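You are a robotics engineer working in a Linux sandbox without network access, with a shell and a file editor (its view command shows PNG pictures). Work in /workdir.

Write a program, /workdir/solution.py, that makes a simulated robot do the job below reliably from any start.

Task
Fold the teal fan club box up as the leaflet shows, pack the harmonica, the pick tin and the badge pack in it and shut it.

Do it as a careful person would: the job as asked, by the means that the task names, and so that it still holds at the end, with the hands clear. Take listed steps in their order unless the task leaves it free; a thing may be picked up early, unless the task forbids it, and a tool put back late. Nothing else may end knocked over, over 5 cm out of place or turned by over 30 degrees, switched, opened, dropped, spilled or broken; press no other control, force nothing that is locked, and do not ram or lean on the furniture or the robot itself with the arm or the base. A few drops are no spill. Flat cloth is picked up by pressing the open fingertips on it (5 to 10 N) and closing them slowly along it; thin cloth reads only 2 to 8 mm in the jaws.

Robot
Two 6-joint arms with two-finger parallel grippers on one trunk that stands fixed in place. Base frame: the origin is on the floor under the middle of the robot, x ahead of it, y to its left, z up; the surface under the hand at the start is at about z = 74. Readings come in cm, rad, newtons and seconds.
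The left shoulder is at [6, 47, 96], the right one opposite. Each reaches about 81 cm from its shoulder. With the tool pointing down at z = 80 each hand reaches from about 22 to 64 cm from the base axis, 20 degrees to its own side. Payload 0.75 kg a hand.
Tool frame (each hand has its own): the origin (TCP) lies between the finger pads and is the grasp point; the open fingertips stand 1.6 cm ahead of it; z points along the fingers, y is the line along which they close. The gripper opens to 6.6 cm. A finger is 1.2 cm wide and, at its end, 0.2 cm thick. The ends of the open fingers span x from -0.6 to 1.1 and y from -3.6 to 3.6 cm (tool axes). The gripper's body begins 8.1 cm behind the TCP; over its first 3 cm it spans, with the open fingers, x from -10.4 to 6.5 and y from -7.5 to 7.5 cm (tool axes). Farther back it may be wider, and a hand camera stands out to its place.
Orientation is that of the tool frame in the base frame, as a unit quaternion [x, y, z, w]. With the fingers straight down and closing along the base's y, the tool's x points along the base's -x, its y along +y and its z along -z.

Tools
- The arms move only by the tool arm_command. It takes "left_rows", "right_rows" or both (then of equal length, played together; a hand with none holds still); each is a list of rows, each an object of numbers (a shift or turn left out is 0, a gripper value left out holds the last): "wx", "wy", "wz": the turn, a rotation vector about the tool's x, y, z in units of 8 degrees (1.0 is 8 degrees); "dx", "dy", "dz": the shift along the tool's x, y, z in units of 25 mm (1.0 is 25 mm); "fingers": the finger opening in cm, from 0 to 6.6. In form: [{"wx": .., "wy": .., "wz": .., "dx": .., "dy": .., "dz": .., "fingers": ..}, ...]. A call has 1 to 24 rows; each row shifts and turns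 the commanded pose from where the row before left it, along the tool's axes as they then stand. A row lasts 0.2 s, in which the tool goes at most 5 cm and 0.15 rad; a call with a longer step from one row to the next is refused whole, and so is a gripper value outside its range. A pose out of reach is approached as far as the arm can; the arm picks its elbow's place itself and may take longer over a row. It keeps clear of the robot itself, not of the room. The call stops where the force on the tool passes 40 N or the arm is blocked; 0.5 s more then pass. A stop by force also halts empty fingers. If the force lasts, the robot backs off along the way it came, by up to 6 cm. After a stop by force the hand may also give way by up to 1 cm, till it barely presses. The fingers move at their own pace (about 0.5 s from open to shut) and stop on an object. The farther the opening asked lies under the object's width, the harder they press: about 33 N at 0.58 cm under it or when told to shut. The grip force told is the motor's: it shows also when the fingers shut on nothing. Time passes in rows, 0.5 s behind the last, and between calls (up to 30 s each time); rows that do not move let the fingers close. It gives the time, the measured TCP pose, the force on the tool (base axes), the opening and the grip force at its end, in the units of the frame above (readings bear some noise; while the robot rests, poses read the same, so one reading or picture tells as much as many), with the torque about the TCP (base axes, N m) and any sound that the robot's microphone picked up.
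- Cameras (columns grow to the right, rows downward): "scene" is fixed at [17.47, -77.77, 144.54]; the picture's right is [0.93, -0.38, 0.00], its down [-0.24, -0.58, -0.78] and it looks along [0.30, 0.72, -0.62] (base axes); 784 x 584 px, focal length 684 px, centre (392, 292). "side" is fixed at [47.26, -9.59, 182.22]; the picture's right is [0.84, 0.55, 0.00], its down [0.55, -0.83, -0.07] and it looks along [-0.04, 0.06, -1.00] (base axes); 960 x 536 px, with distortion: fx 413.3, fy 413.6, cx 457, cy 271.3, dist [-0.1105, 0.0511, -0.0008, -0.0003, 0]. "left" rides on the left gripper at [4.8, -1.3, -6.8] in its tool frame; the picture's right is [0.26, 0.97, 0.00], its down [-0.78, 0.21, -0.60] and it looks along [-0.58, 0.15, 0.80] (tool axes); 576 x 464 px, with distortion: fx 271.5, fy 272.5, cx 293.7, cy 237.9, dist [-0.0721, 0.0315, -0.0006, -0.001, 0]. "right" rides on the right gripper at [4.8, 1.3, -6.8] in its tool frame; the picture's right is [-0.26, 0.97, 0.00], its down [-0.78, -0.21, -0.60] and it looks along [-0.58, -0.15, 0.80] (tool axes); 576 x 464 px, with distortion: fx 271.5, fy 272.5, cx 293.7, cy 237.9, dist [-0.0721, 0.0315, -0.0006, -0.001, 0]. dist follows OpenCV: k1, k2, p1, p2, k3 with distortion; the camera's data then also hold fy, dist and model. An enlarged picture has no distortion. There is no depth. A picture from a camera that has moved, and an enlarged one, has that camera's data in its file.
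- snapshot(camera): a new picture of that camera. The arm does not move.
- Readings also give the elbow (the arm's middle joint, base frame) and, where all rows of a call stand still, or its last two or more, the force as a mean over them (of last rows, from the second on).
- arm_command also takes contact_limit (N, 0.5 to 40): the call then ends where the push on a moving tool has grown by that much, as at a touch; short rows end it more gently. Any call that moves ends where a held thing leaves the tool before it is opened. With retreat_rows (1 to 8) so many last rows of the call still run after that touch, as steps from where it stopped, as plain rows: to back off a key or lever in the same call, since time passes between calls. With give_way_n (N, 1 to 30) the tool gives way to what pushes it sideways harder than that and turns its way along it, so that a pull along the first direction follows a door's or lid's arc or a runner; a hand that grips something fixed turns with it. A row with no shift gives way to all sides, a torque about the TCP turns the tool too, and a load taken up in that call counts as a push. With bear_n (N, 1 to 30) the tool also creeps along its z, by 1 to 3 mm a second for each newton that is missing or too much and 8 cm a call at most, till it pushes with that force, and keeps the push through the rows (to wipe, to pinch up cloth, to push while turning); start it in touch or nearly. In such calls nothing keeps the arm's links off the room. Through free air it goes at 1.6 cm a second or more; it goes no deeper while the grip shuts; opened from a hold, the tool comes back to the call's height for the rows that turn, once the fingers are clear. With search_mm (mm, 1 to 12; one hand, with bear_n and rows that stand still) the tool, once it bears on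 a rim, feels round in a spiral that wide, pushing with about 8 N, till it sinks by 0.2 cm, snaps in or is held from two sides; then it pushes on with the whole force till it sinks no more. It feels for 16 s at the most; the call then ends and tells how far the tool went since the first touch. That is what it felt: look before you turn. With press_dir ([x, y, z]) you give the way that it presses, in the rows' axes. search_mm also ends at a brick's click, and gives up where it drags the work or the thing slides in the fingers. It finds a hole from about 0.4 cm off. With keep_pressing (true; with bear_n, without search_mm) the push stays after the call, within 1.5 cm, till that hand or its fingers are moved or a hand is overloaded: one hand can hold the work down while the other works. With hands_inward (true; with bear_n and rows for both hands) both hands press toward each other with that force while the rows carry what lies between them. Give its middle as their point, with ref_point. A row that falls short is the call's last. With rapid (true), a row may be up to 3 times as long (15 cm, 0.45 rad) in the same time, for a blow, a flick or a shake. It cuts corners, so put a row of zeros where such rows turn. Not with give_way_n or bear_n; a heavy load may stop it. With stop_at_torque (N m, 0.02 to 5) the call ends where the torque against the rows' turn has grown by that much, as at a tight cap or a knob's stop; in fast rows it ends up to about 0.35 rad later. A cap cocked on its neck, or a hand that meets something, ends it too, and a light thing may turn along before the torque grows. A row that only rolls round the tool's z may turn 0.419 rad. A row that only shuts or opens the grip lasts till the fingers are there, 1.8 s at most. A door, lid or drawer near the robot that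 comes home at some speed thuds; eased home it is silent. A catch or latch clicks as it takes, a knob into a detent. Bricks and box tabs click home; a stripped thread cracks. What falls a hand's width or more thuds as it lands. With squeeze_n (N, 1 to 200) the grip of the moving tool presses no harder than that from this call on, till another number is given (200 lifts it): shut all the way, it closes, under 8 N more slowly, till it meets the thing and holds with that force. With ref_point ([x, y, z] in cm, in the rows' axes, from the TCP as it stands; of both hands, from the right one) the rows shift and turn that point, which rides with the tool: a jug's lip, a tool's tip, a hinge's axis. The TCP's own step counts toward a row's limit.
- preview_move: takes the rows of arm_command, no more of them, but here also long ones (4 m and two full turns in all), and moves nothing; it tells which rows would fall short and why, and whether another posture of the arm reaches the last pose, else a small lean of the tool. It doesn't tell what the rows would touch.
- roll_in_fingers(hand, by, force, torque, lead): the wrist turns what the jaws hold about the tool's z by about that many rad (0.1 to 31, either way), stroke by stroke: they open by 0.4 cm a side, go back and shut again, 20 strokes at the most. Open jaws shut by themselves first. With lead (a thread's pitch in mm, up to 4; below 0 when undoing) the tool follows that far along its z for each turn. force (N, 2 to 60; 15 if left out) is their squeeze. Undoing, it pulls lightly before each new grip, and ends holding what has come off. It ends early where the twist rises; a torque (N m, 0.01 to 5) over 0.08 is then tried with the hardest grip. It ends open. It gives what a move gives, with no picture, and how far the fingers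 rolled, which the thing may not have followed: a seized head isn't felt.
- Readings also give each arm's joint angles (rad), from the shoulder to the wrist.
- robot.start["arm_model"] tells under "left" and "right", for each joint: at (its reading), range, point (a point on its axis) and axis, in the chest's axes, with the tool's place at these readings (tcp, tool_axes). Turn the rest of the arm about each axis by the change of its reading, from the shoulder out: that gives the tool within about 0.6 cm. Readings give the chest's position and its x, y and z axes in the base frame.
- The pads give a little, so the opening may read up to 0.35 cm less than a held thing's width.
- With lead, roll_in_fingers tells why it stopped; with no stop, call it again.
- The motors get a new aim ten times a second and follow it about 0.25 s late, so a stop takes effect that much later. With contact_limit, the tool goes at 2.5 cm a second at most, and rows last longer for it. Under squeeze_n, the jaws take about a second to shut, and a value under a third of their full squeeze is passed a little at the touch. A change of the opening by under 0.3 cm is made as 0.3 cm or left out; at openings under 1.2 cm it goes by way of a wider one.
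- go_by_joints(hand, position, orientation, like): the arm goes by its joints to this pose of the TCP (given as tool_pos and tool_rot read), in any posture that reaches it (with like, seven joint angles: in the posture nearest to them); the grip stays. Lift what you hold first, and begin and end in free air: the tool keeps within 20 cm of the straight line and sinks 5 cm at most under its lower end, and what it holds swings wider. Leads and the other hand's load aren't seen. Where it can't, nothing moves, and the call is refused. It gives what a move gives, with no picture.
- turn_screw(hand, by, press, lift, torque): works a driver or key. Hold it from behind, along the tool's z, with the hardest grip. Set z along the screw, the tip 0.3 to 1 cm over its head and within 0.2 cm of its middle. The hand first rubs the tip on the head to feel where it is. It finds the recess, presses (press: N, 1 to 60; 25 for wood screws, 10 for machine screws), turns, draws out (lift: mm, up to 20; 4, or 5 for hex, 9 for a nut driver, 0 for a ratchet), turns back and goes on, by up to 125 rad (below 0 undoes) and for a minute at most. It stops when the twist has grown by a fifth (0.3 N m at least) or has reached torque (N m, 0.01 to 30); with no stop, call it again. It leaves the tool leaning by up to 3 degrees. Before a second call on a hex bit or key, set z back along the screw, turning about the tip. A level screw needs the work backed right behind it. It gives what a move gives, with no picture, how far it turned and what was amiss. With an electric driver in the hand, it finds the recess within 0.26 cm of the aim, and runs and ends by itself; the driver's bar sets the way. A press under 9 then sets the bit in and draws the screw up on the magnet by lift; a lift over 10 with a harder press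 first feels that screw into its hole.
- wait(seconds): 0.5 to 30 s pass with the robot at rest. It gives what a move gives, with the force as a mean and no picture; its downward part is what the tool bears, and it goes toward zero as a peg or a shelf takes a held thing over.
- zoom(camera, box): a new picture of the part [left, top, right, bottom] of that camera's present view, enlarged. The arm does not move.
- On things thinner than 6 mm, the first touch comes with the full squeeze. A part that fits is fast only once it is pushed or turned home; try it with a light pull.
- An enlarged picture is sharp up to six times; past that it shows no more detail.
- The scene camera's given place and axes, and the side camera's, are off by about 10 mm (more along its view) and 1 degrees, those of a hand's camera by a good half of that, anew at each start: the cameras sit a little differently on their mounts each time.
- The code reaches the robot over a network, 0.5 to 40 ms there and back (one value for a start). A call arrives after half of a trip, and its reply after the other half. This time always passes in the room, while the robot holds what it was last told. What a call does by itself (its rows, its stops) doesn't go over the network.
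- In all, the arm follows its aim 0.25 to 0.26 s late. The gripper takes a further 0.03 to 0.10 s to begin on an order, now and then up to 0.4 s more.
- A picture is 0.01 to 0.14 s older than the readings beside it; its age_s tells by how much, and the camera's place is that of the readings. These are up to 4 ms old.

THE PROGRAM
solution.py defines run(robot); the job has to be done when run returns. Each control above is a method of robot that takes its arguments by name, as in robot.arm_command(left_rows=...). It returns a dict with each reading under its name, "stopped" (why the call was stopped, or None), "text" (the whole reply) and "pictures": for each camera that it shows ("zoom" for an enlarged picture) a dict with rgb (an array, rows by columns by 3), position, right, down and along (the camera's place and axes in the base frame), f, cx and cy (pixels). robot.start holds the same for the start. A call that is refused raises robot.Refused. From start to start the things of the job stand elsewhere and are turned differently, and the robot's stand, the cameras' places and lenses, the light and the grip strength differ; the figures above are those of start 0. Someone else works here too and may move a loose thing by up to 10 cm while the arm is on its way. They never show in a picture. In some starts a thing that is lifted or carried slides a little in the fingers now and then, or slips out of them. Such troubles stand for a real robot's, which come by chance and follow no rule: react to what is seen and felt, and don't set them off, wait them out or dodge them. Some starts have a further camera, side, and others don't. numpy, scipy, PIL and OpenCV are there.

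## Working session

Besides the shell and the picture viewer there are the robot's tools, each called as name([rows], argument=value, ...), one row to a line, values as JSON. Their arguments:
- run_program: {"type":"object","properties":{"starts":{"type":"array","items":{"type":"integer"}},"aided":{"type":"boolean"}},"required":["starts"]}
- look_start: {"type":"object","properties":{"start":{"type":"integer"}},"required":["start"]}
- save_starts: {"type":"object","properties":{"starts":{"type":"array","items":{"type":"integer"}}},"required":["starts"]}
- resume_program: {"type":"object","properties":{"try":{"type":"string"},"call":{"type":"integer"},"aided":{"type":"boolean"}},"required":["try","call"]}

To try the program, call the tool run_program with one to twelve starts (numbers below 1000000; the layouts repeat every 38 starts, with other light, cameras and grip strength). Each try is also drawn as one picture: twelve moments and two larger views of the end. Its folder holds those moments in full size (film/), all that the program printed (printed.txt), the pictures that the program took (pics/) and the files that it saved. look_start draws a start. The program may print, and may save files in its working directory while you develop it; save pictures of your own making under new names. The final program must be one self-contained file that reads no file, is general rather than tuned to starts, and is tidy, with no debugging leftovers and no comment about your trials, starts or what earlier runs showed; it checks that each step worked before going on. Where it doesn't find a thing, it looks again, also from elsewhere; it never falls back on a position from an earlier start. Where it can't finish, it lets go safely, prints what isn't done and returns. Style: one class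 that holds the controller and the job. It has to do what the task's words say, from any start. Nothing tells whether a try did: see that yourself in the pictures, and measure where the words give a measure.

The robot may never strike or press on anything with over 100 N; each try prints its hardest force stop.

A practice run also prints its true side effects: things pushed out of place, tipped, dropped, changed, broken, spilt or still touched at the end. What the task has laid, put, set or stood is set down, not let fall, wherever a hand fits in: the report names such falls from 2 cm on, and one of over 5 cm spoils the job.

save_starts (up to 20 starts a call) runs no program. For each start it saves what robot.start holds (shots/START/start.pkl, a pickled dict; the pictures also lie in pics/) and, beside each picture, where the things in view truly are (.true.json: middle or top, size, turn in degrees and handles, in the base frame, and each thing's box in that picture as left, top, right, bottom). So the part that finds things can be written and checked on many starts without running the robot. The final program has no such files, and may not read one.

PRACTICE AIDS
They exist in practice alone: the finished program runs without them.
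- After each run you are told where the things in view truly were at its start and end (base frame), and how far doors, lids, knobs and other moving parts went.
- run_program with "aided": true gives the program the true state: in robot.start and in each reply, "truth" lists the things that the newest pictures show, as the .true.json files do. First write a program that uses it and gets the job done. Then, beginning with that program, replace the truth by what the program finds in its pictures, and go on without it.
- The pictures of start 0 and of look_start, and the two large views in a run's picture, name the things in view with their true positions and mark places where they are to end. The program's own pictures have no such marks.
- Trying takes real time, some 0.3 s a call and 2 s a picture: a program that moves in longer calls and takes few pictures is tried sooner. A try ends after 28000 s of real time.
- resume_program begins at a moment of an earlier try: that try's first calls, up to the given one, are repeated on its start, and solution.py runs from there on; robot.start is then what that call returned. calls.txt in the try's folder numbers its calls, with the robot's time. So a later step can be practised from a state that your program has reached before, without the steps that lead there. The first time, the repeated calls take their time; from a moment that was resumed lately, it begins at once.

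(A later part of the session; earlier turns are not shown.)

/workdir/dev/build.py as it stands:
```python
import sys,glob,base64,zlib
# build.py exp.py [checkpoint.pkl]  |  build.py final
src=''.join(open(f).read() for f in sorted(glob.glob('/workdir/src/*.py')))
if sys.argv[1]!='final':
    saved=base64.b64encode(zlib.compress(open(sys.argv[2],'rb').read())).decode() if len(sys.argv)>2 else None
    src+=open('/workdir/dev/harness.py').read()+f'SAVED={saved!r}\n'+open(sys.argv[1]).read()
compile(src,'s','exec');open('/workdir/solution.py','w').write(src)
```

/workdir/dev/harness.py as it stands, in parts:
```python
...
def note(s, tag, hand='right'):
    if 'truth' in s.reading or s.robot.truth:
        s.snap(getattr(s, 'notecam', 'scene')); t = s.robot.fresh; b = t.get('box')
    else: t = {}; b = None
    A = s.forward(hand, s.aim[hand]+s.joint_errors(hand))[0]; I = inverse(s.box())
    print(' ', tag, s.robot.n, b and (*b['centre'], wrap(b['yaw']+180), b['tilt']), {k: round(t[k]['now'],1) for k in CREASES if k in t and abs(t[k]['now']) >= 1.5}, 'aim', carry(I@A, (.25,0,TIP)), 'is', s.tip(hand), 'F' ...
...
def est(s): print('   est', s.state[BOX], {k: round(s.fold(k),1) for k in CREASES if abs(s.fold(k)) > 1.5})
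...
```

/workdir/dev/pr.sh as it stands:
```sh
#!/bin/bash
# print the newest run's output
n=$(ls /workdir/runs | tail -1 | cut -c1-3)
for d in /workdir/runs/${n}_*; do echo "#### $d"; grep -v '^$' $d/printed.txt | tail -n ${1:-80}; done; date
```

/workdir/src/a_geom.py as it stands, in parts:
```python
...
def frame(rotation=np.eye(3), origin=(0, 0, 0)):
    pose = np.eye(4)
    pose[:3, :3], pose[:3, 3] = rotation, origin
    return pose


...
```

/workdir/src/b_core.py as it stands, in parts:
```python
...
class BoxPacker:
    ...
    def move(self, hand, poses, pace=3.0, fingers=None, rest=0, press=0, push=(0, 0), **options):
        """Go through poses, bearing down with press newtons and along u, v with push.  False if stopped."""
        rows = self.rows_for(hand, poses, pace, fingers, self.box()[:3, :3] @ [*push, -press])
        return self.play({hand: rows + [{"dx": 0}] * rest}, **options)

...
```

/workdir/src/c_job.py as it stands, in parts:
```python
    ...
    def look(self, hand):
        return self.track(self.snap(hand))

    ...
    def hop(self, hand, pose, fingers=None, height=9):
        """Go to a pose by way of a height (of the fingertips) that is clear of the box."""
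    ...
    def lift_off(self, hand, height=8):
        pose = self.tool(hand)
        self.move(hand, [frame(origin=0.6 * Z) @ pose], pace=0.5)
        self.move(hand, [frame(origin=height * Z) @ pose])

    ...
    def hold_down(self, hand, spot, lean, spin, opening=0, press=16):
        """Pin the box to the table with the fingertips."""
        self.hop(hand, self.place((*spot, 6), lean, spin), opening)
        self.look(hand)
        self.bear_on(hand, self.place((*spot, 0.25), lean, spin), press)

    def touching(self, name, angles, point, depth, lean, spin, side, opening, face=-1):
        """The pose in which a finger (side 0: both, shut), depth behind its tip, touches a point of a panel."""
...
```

View /tmp/a.png

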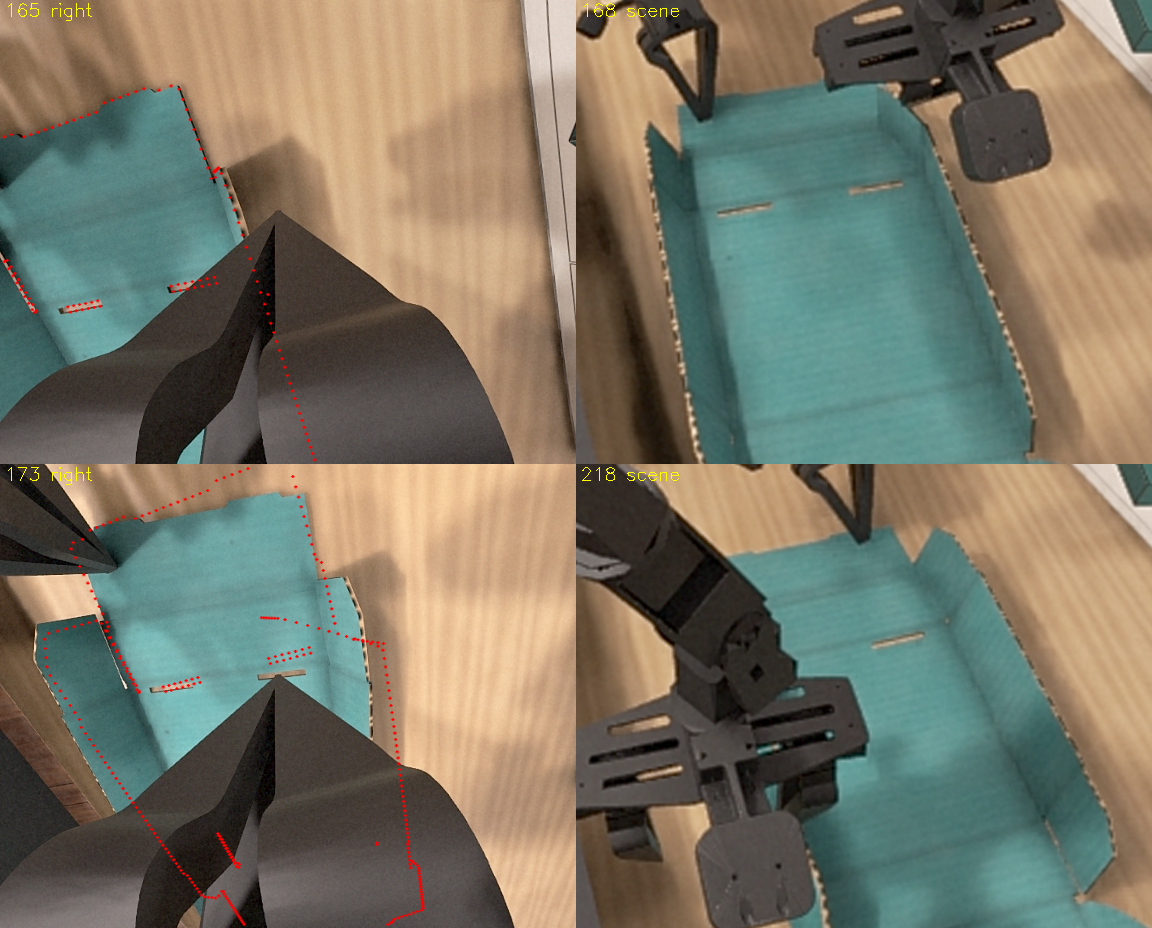

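```bash
cd /workdir && cat > dev/e8.py <<'E'
def experiment(j):
    j.hold_down('left',(0,11.2),(10,-33),0,press=18);j.note('hold','left')
    name='far back ear';sign=1
    at=lambda a,s:j.touching(name,{name:a,'far':s},(12.5,-13),2.3,(-12,8),-90,0,0)
    j.hop('right',frame(origin=5*Z)@at(-15,65),0);j.look('right');j.est()
    j.move('right',[at(-15,65)],1.5)
    for a,s in((0,65),(8,67),(15,70),(25,73),(40,76),(60,76),(80,70),(100,62),(120,55)):
        j.move('right',[at(a,s)],1,rest=1);j.note(f'{a} {s}')
    j.move('right',[at(90,65),at(50,65)],1);j.lift_off('right');j.note('off')
E
python3 dev/build.py dev/e8.py runs/025_start2/ck_hold.pkl; python3 dev/mock.py 2
```

```text
ok 175 26
```

resume_program(try="025_start2", call=154, aided=true)

```text
start 2: the program ran to its end; ended at 237 s after 34 calls; force stops 0; side effects: w box front is still touched; picture: runs/026_start2/film.png
truly, at the start (base frame, cm): teal fan club box middle [39.8, -9.8, 74.1], turned 174.0 degrees; harmonica middle [49.1, 19.6, 75.8], turned 95.0 degrees; teal fan club box inside top [39.8, -9.9, 74.3], turned 174.0 degrees; pick tin middle [41.1, 18.8, 75.8], turned 95.0 degrees; badge pack middle [31.6, 18.0, 75.9], turned 95.0 degrees; teal fan club box right side middle [29.2, -8.7, 74.1], turned to -0.0 degrees (shut 90.0, open 0.0); teal fan club box right front ear middle [30.3, 2.5, 74.1], turned to -0.0 degrees (shut 90.0, open 0.0); teal fan club box right back ear middle [28.1, -19.8, 74.1], turned to 0.0 degrees (shut 90.0, open 0.0); picking board middle [39.6, 18.7, 74.4], turned 95.0 degrees; teal fan club box front wall middle [40.9, 1.3, 74.1], turned to -0.0 degrees (shut 90.0, open 0.0); teal fan club box back wall middle [38.7, -20.9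, 74.1], turned to -0.0 degrees (shut 90.0, open 0.0); teal fan club box wall top middle [41.2, 4.2, 74.1], turned to -0.0 degrees (shut 90.0, open 0.0); teal fan club box inner wall middle [41.5, 7.0, 74.1], turned to 0.0 degrees (shut 90.0, open 0.0); teal fan club box left side middle [50.4, -10.8, 74.1], turned to -0.0 degrees (shut 90.0, open 0.0); teal fan club box right lid wing middle [28.0, -30.9, 74.1], turned to 0.0 degrees (shut 90.0, open 0.0); teal fan club box left front ear middle [51.5, 0.4, 74.1], turned to -0.0 degrees (shut 90.0, open 0.0)
truly, at the end (base frame, cm): teal fan club box middle [36.5, -20.7, 74.2], turned -180.0 degrees; harmonica middle [49.1, 19.6, 75.8], turned 95.0 degrees; teal fan club box inside top [36.5, -20.8, 74.3], turned -180.0 degrees; pick tin middle [41.1, 18.8, 75.8], turned 95.0 degrees; badge pack middle [31.6, 18.0, 75.9], turned 95.0 degrees; teal fan club box front wall middle [36.4, -9.5, 74.1], turned to -0.0 degrees (shut 90.0, open 0.0); teal fan club box wall top middle [36.4, -6.6, 74.1], turned to 0.6 degrees (shut 90.0, open 0.0); teal fan club box inner wall middle [36.4, -3.8, 74.2], turned to -0.0 degrees (shut 90.0, open 0.0); teal fan club box right front ear middle [27.2, -9.5, 76.4], turned to 0.3 degrees (shut 90.0, open 0.0); teal fan club box left back ear middle [43.5, -30.2, 77.5], turned to 62.0 degrees (shut 90.0, open 0.0); teal fan club box left front ear middle [45.6, -9.3, 76.4], turned to -0.0 degrees (shut 90.0, open 0.0); teal fan club box back wall middle [36.5, -31.8, 74.2], turned to -0.2 degrees (shut 90.0, open 0.0); teal fan club box right side middle [27.2, -20.7, 76.4], turned to 64.0 degrees (shut 90.0, open 0.0); teal fan club box left lid wing middle [46.3, -42.7, 74.2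], turned to 0.3 degrees (shut 90.0, open 0.0); teal fan club box left side middle [45.7, -20.6, 76.4], turned to 65.6 degrees (shut 90.0, open 0.0); teal fan club box lid middle [36.6, -42.5, 74.2], turned to 0.1 degrees (shut 90.0, open 0.0)
truly, parts that move: teal fan club box right side turns from 90 (shut) to 0 (open) degrees: -0 at the start, -0 to 120.4 on the way, 64 at the end; teal fan club box right front ear turns from 90 (shut) to 0 (open) degrees: -0 at the start, -0 to 0.4 on the way, 0.3 at the end; teal fan club box right back ear turns from 90 (shut) to 0 (open) degrees: 0 at the start, 0 to 0.3 on the way, 0.3 at the end; teal fan club box front wall turns from 90 (shut) to 0 (open) degrees: -0 at the start, -0.1 to 1.4 on the way, -0 at the end; teal fan club box back wall turns from 90 (shut) to 0 (open) degrees: -0 at the start, -1.7 to 0.4 on the way, -0.2 at the end; teal fan club box wall top turns from 90 (shut) to 0 (open) degrees: -0 at the start, -0 to 0.6 on the way, 0.6 at the end; teal fan club box inner wall turns from 90 (shut) to 0 (open) degrees: 0 at the start, 0 to 0 on the way, -0 at the end; teal fan club box left side turns from 90 (shut) to 0 (open) degrees: -0 at the start, -0 to 123.6 on the way, 65.6 at the end
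```

```bash
cd /workdir && sed -i "s#tail -n \${1:-80}#tail -n \${1:-80} | sed 's/np.float64//g' | cut -c1-250#" dev/pr.sh; dev/pr.sh
```

```text
#### /workdir/runs/026_start2
  hold 163 (36.4, -20.5, 74.2, 1.0, 0) {'near': 64.0, 'far': 64.2} aim [-0.   11.2   0.25] is [-0.09 11.28  0.33] F [-6. 12. 28.] w 0.0 21.0
   est [ 37.13 -20.48   0.81] {'near': (64.4), 'far': (64.7)}
  0 65 168 (36.5, -20.6, 74.2, 1.0, 0) {'near': 64.0, 'far': 64.4, 'far back ear': 4.4} aim [ 10.77 -12.73   1.12] is [ 10.77 -12.66   1.08] F [ 9.  3. -3.] w 0.0 3.8
  8 67 170 (36.5, -20.6, 74.2, 0.0, 0) {'near': 64.0, 'far': 68.4, 'far back ear': 6.9} aim [ 10.2  -12.9    1.42] is [ 10.28 -12.82   1.43] F [ 9.  3. -4.] w 0.0 4.1
  15 70 172 (36.5, -20.6, 74.2, 0.0, 0) {'near': 64.0, 'far': 73.8, 'far back ear': 9.3} aim [  9.56 -13.01   1.71] is [  9.61 -12.96   1.76] F [ 9.  3. -3.] w 0.0 3.6
  25 73 174 (36.5, -20.6, 74.1, 0.0, 0) {'near': 64.0, 'far': 78.2, 'far back ear': 13.6} aim [  8.65 -13.07   2.02] is [  8.88 -13.13   2.03] F [ 8.  2. -3.] w 0.0 3.3
  40 76 176 (36.5, -20.6, 74.2, 0.0, 0) {'near': 64.0, 'far': 81.2, 'far back ear': 28.0} aim [  7.26 -12.89   2.35] is [  7.48 -13.01   2.4 ] F [10.  1. -3.] w 0.0 3.4
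  60 76 178 (36.5, -20.6, 74.2, 0.0, 0) {'near': 64.0, 'far': 81.9, 'far back ear': 50.7} aim [  5.73 -12.05   2.73] is [  5.93 -12.15   2.72] F [10.  1. -2.] w 0.0 3.0
  80 70 180 (36.5, -20.6, 74.2, 0.0, 1) {'far': 78.0, 'far back ear': 73.3} aim [  5.11 -10.51   3.33] is [  5.35 -10.66   3.3 ] F [ 7.  1. -5.] w 0.0 3.8
  100 62 182 (36.5, -20.6, 74.2, 0.0, 1) {'near': 64.0, 'far': 71.9, 'far back ear': 96.4} aim [ 5.4 -8.9  3.9] is [ 5.58 -9.07  3.82] F [-5. -3.  0.] w 0.0 3.6
  120 55 184 (36.5, -20.6, 74.4, 0.0, 1) {'back': -1.7, 'near': 64.0, 'far': 68.1, 'far back ear': 122.9} aim [ 6.1  -7.32  4.18] is [ 6.25 -7.58  4.13] F [-6. -4.  1.] w 0.0 2.7
  off 188 (36.5, -20.7, 74.2, 0.0, 0) {'near': 64.0, 'far': 65.6, 'far back ear': 62.0} aim [  7.42 -12.56  10.45] is [  7.4  -12.61  10.31] F [ 0. -1. -4.] w 0.0 3.8
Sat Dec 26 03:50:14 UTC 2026
```

```bash
cd /workdir; ls; ls dev src runs; wc -l src/*; cat src/a_geom.py
```

```text
dev
pics
runs
shots
solution.py
src
src_v1
start0
dev:
base0.py
build.py
cal.py
cal1.py
cal2.py
cal3.py
e1.py
e2.py
e3.py
e4.py
e5.py
e6.py
e7.py
e8.py
fing.py
harness.py
kp.py
layouts.py
lib.py
mock.py
mont.py
pr.sh
replay.py
show.py
t_find.py
vis.py

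runs:
002_start0
003_start3
004_start0
005_start2
005_start9
006_start0
006_start2
007_start2
008_start2
009_start2
010_start2
011_start2
012_start2
013_start2
014_start2
015_start2
016_start2
017_start2
018_start2
019_start2
020_start2
021_start2
022_start2
023_start2
024_start2
025_start2
026_start2

src:
a_geom.py
b_core.py
c_job.py
  318 src/a_geom.py
  398 src/b_core.py
  206 src/c_job.py
  922 total
"""Fold the teal mailer box as its leaflet shows, pack the three gifts and shut the lid.

Lengths are in cm and fold angles in degrees.  The box frame has its origin in the middle
of the floor panel: u points to the far side, v to the front wall, w up.
"""
import cv2
import numpy as np
from scipy.ndimage import gaussian_filter1d
from scipy.spatial.transform import Rotation

TABLE = 74.0
HALF = 0.15  # half the card's thickness
HANDS = ("left", "right")
OPEN = 6.6
TIP = 1.6  # the fingertips' lead over the TCP
DOWN = np.diag([-1.0, 1.0, -1.0])
X, Y, Z = np.eye(3)
SIGN = {"far": 1, "near": -1, "front": 1, "back": -1}


class Trouble(Exception):
    """A step could not be done."""


# ---------------------------------------------------------------- geometry

def unit(v):
    v = np.asarray(v, float)
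    return v / np.linalg.norm(v)


def turn(vector):
    """Rotation matrix of a rotation vector in radians."""
    return cv2.Rodrigues(np.asarray(vector, float))[0]


def rot(axis, degrees):
    return turn(unit(axis) * np.radians(degrees))


def rotvec(matrix):
    return Rotation.from_matrix(matrix).as_rotvec()


def frame(rotation=np.eye(3), origin=(0, 0, 0)):
    pose = np.eye(4)
    pose[:3, :3], pose[:3, 3] = rotation, origin
    return pose


def about(point, rotation):
    return frame(rotation, point - rotation @ point)


def inverse(pose):
    return frame(pose[:3, :3].T, -pose[:3, :3].T @ pose[:3, 3])


def carry(pose, points):
    return np.asarray(points, float) @ pose[:3, :3].T + pose[:3, 3]


def twist(six):
    return frame(turn(six[3:]), six[:3])


def polar(degrees):
    return np.array([np.cos(np.radians(degrees)), np.sin(np.radians(degrees))])


def wrap(degrees):
    return (degrees + 180) % 360 - 180


def within(polygon, points):
    a, b = polygon, np.roll(polygon, -1, 0)
    x, y = points[:, :1], points[:, 1:2]
    cut = (b[:, 0] - a[:, 0]) * (y - a[:, 1]) / (b[:, 1] - a[:, 1] + 1e-12) + a[:, 0]
    return (((a[:, 1] > y) != (b[:, 1] > y)) & (x < cut)).sum(1) % 2 == 1


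def attitude(lean, spin):
    """Tool axes: fingers down, spun about the vertical, then leant so that they point along lean."""
    return turn(np.radians([lean[1], -lean[0], 0])) @ rot(Z, spin) @ DOWN


def lean_and_spin(rotation):
    along = rotation[:, 2]
    size = np.hypot(*along[:2])
    lean = along[:2] / max(size, 1e-9) * np.degrees(np.arctan2(size, -along[2]))
    upright = turn(np.radians([-lean[1], lean[0], 0])) @ rotation
    return lean, np.degrees(np.arctan2(-upright[0, 1], upright[1, 1]))


# ---------------------------------------------------------------- the blank

def make_panels():
    """Name -> (parent, point on the crease, crease axis, anticlockwise outline when flat)."""
    def mirrored(half):
        return half + [(-u, v) for u, v in half[::-1]]

    panels = {
        "floor": (None, (0, 0), (1, 0), mirrored([(8.15, -8.66), (8.15, 8.66)])),
        "front": ("floor", (0, 8.66), (1, 0), mirrored([(8.15, 8.66), (8.15, 13.66)])),
        "top": ("front", (0, 13.66), (1, 0), mirrored([(7.82, 13.66), (7.82, 14.32)])),
        "inner": ("top", (0, 14.32), (1, 0), mirrored(
            [(7.82, 14.32), (7.57, 19.1), (6.15, 19.1), (5.95, 19.4), (2.95, 19.4), (2.75, 19.1)])),
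        "back": ("floor", (0, -8.66), (-1, 0), mirrored([(8.15, -13.66), (8.15, -8.66)])),
        "lid": ("back", (0, -13.66), (-1, 0), mirrored([(7.82, -29.8), (7.82, -13.66)])),
        "flap": ("lid", (0, -29.8), (-1, 0), mirrored([(6.05, -33.95), (7.2, -29.8)])),
    }
    for name, sign in (("near", -1), ("far", 1)):
        parts = {
            "": ("floor", (8.15, 0), (0, -sign), [(8.15, -8.33), (13.15, -8.33), (13.15, 8.33), (8.15, 8.33)]),
            " front ear": (name, (0, 8.33), (1, 0),
                           [(8.45, 8.33), (12.98, 8.33), (12.98, 12.15), (12.0, 14.26), (8.45, 14.26)]),
            " back ear": (name, (0, -8.33), (-1, 0),
                          [(8.45, -14.14), (11.98, -14.14), (12.98, -12.1), (12.98, -8.33), (8.45, -8.33)]),
            " wing": ("lid", (7.82, 0), (0, -sign), [(7.82, -29.1), (11.87, -27.6), (11.87, -18.8), (10.92, -16.95),
                                                     (9.83, -15.47), (8.85, -14.68), (7.82, -14.27)]),
        }
        for part, (parent, (u, v), axis, outline) in parts.items():
            panels[name + part] = (parent, (sign * u, v), axis, [(sign * a, b) for a, b in outline][::sign])
    return {name: (parent, np.array([*point, 0.0]), np.array([*axis, 0.0]), np.array(outline, float))
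            for name, (parent, point, axis, outline) in panels.items()}


PANELS = make_panels()
NAMES = list(PANELS)
CREASES = NAMES[1:]
SLOTS = [np.array([(u + a * 1.8, 8.0 + b * 0.21) for a, b in ((-1, -1), (-1, 1), (1, 1), (1, -1))])
         for u in (-4.45, 4.45)]


def carried_by(crease, panel):
    return panel is not None and (panel == crease or carried_by(crease, PANELS[panel][0]))


CARRIES = np.array([[carried_by(crease, panel) for panel in NAMES] for crease in CREASES])


def springback(angle):
    """The angle at which a crease comes to rest after being bent that far."""
    return max(0, 0.6 * (angle - 15))


def panel_frames(box, angles):
    frames = {"floor": box}
    for name, angle in zip(CREASES, angles):
        parent, point, axis, _ = PANELS[name]
        frames[name] = frames[parent] @ about(point, rot(axis, angle))
    return np.array([frames[name] for name in NAMES])


def make_edges(step=0.5):
    """Points along all cut edges: panel number, place on the flat blank, direction."""
    outlines = [(k, PANELS[name][3]) for k, name in enumerate(NAMES)] + [(0, slot) for slot in SLOTS]
    panel, place, way = [], [], []
    for k, outline in outlines:
        for a, b in zip(outline, np.roll(outline, -1, 0)):
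            count = int(np.linalg.norm(b - a) / step)
            for share in (np.arange(count) + 0.5) / max(count, 1):
                point, along = a + share * (b - a), unit(b - a)
                beyond = (point + 0.05 * np.array([along[1], -along[0]]))[None]
                crease = any(within(other, beyond)[0] for _, other in outlines[:len(NAMES)])
                in_slot = any(within(slot, beyond)[0] for slot in SLOTS)
                panel.append((k, crease and not in_slot))
                place.append([*point, 0])
                way.append([*along, 0])
    return np.array(panel)[:, 0], np.array(panel)[:, 1] == 1, np.array(place), np.array(way)


EDGE_PANEL, EDGE_IS_CREASE, EDGE_PLACE, EDGE_WAY = make_edges()


def first_hit(frames, eye, rays):
    """How far along each ray the first panel lies, and its number (-1 for none)."""
    depth, which = np.full(len(rays), np.inf), np.full(len(rays), -1)
    for k, pose in enumerate(frames):
        start, way = carry(inverse(pose), eye), rays @ pose[:3, :3]
        for face in (-HALF, HALF):
            reach = (face - start[2]) / np.where(abs(way[:, 2]) < 1e-9, 1e-9, way[:, 2])
            spot = (start + reach[:, None] * way)[:, :2]
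            hit = (reach > 0) & (reach < depth) & within(PANELS[NAMES[k]][3], spot)
            if k == 0:
                hit &= ~within(SLOTS[0], spot) & ~within(SLOTS[1], spot)
            depth[hit], which[hit] = reach[hit], k
    return depth, which


# ---------------------------------------------------------------- pictures

def read_picture(data):
    axes = np.column_stack([data["right"], data["down"], data["along"]])
    return {"rgb": data["rgb"],
            "smooth": cv2.GaussianBlur(data["rgb"].astype("f4"), (0, 0), 0.8),
            "pose": frame(Rotation.from_matrix(axes).as_matrix(), data["position"]),
            "lens": np.array([[data["f"], 0, data["cx"] - 0.5], [0, data.get("fy", data["f"]), data["cy"] - 0.5],
                              [0, 0, 1.0]]),
            "dist": np.array(data.get("dist", np.zeros(5)), float)}


def project(picture, pose, points):
    """Pixels of base-frame points for a camera at pose; far outside the picture for points behind it."""
    local = carry(inverse(pose), points)
    depth = np.maximum(local[..., 2], 1e-3)
    x, y = np.clip(local[..., 0] / depth, -3, 3), np.clip(local[..., 1] / depth, -3, 3)
    k1, k2, p1, p2, k3 = picture["dist"]
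    r = x * x + y * y
    gain = 1 + r * (k1 + r * (k2 + r * k3))
    bent = np.stack([x * gain + 2 * p1 * x * y + p2 * (r + 2 * x * x),
                     y * gain + p1 * (r + 2 * y * y) + 2 * p2 * x * y], -1)
    return np.where(local[..., 2:] > 1, bent * np.diag(picture["lens"])[:2] + picture["lens"][:2, 2], -1e4)


def rays_of(picture, pose, pixels):
    flat = cv2.undistortPoints(np.asarray(pixels, float).reshape(-1, 1, 2), picture["lens"], picture["dist"])
    return np.column_stack([flat.reshape(-1, 2), np.ones(len(flat))]) @ pose[:3, :3].T


def in_view(picture, pixels, margin=3):
    height, width = picture["rgb"].shape[:2]
    return ((pixels > margin) & (pixels < (width - 1 - margin, height - 1 - margin))).all(-1)


def colours_at(picture, pixels):
    return cv2.remap(picture["smooth"], pixels[..., 0].astype("f4"), pixels[..., 1].astype("f4"), cv2.INTER_LINEAR)


def tealness(colours):
    return (colours[..., 1] - colours[..., 0]) / (colours[..., 1] + colours[..., 0] + 12)


def visible_edges(picture, pose, frames, wanted=True):
    """Where the camera sees a teal face end: edge number, point in its panel, pixel, outward normal."""
    own = frames[EDGE_PANEL]

    def placed(local):
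        return np.einsum("nij,nj->ni", own[:, :3, :3], local) + own[:, :3, 3]

    def pixels_of(local):
        return project(picture, pose, placed(local))

    middle = pixels_of(EDGE_PLACE)
    normal = (pixels_of(EDGE_PLACE + 0.05 * EDGE_WAY) - middle)[:, ::-1] * (1, -1)
    normal /= np.linalg.norm(normal, axis=1)[:, None] + 1e-9
    normal *= np.sign(((pixels_of(EDGE_PLACE + 0.05 * np.cross(EDGE_WAY, Z)) - middle) * normal).sum(1))[:, None]
    face = np.sign(((pose[:3, 3] - own[:, :3, 3]) * own[:, :3, 2]).sum(1))
    cut_width = 2 * ((pixels_of(EDGE_PLACE - HALF * face[:, None] * Z) - middle) * normal).sum(1)
    face = np.where(EDGE_IS_CREASE & (cut_width > 0), -face, face)
    cut_width = np.where(EDGE_IS_CREASE, 0, np.maximum(cut_width, 0))
    local = EDGE_PLACE + HALF * face[:, None] * Z
    pixels = pixels_of(local)
    index = np.flatnonzero(in_view(picture, pixels) & normal.any(1) & wanted)
    if len(index):
        beyond = pixels[index] + (cut_width[index, None] + 1) * normal[index]
        depth, behind = first_hit(frames, pose[:3, 3], rays_of(picture, pose, beyond))
        free = depth > carry(inverse(pose), placed(local)[index])[:, 2] + 0.8
        index = index[free & ((behind < 0) | (cut_width[index] > 1.5))]
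    return index, local[index], pixels[index], normal[index]


def best_peak(strength, allowed, steps, reach):
    """For each row, the offset of the strongest allowed peak (nearer ones are favoured) and its height."""
    peak = (strength >= np.roll(strength, 1, 1)) & (strength > np.roll(strength, -1, 1))
    score = np.where(peak & allowed & (abs(steps) <= reach), strength * np.exp(-0.5 * (steps / reach) ** 2), 0)
    rows, k = np.arange(len(score)), np.clip(score.argmax(1), 1, len(steps) - 2)
    a, b, c = strength[rows, k - 1], strength[rows, k], strength[rows, k + 1]
    return steps[k] + 0.25 * (a - c) / np.minimum(a - 2 * b + c, -1e-6), score.max(1)


def match_outline(picture, pixels, normals, reach):
    """Search along each normal for the end of the teal: found, offset."""
    steps = np.arange(-np.max(reach) - 6, np.max(reach) + 6.01, 0.5)
    colours = colours_at(picture, pixels[:, None] + steps[None, :, None] * normals[:, None])
    red, teal = colours[..., 0], tealness(colours)
    inside, red_inside = np.roll(teal, 4, 1), np.roll(red, 4, 1)
    tan_outside = np.max([(np.roll(teal, -k, 1) < 0.5 * inside) & (np.roll(red, -k, 1) > 1.05 * red_inside)
                          for k in (2, 4, 7)], 0)
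    fall = np.gradient(gaussian_filter1d(red - colours[..., 1], 1.0, axis=1), axis=1)
    offset, score = best_peak(fall, (inside > 0.1) & tan_outside, steps, np.reshape(reach, (-1, 1)))
    return score > 1, offset


def edge_votes(picture, pixels, normals):
    """How well the picture bears out these edges."""
    if len(pixels) == 0:
        return 0
    found = match_outline(picture, pixels, normals, 4.0)[0]
    inside = colours_at(picture, (pixels - 5 * normals)[None])[0]
    return np.where(found, 1, -0.3 * (tealness(inside) > 0.1) - (tealness(inside) < -0.06) * (inside[:, 0] > 70)).sum()


MAP_ORIGIN, MAP_CELL, MAP_SHAPE = np.array([0.0, -80.0]), 0.5, (200, 280)
MAP_XY = MAP_ORIGIN + MAP_CELL * np.dstack(np.meshgrid(*map(np.arange, MAP_SHAPE), indexing="ij"))


def from_above(picture, pose, height, places=MAP_XY):
    """The picture's colours on a level grid; black where it shows nothing."""
    points = np.dstack([places, np.full(places.shape[:2], height)])
    return colours_at(picture, project(picture, pose, points))


def find_flat_blank(evidence):
    """Best (x, y, yaw) of the flat blank in a map of teal (+) and not teal (-), and its score."""
    best, half = (-np.inf, None), 76
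    for yaw in range(-180, 180, 3):
        mask = np.zeros((2 * half + 1,) * 2, "u1")
        for *_, outline in PANELS.values():
            cells = outline @ rot(Z, yaw)[:2, :2].T / MAP_CELL + half
            cv2.fillPoly(mask, [np.round(cells[:, ::-1]).astype("i4")], 1)
        template = 2.0 * mask - cv2.dilate(mask, np.ones((13, 13), "u1"))
        score = cv2.filter2D(evidence, -1, template / mask.sum(), borderType=cv2.BORDER_CONSTANT)
        cell = np.unravel_index(score.argmax(), score.shape)
        if score[cell] > best[0]:
            best = (score[cell], np.array([*MAP_XY[cell], yaw]))
    return best[1], best[0]
```

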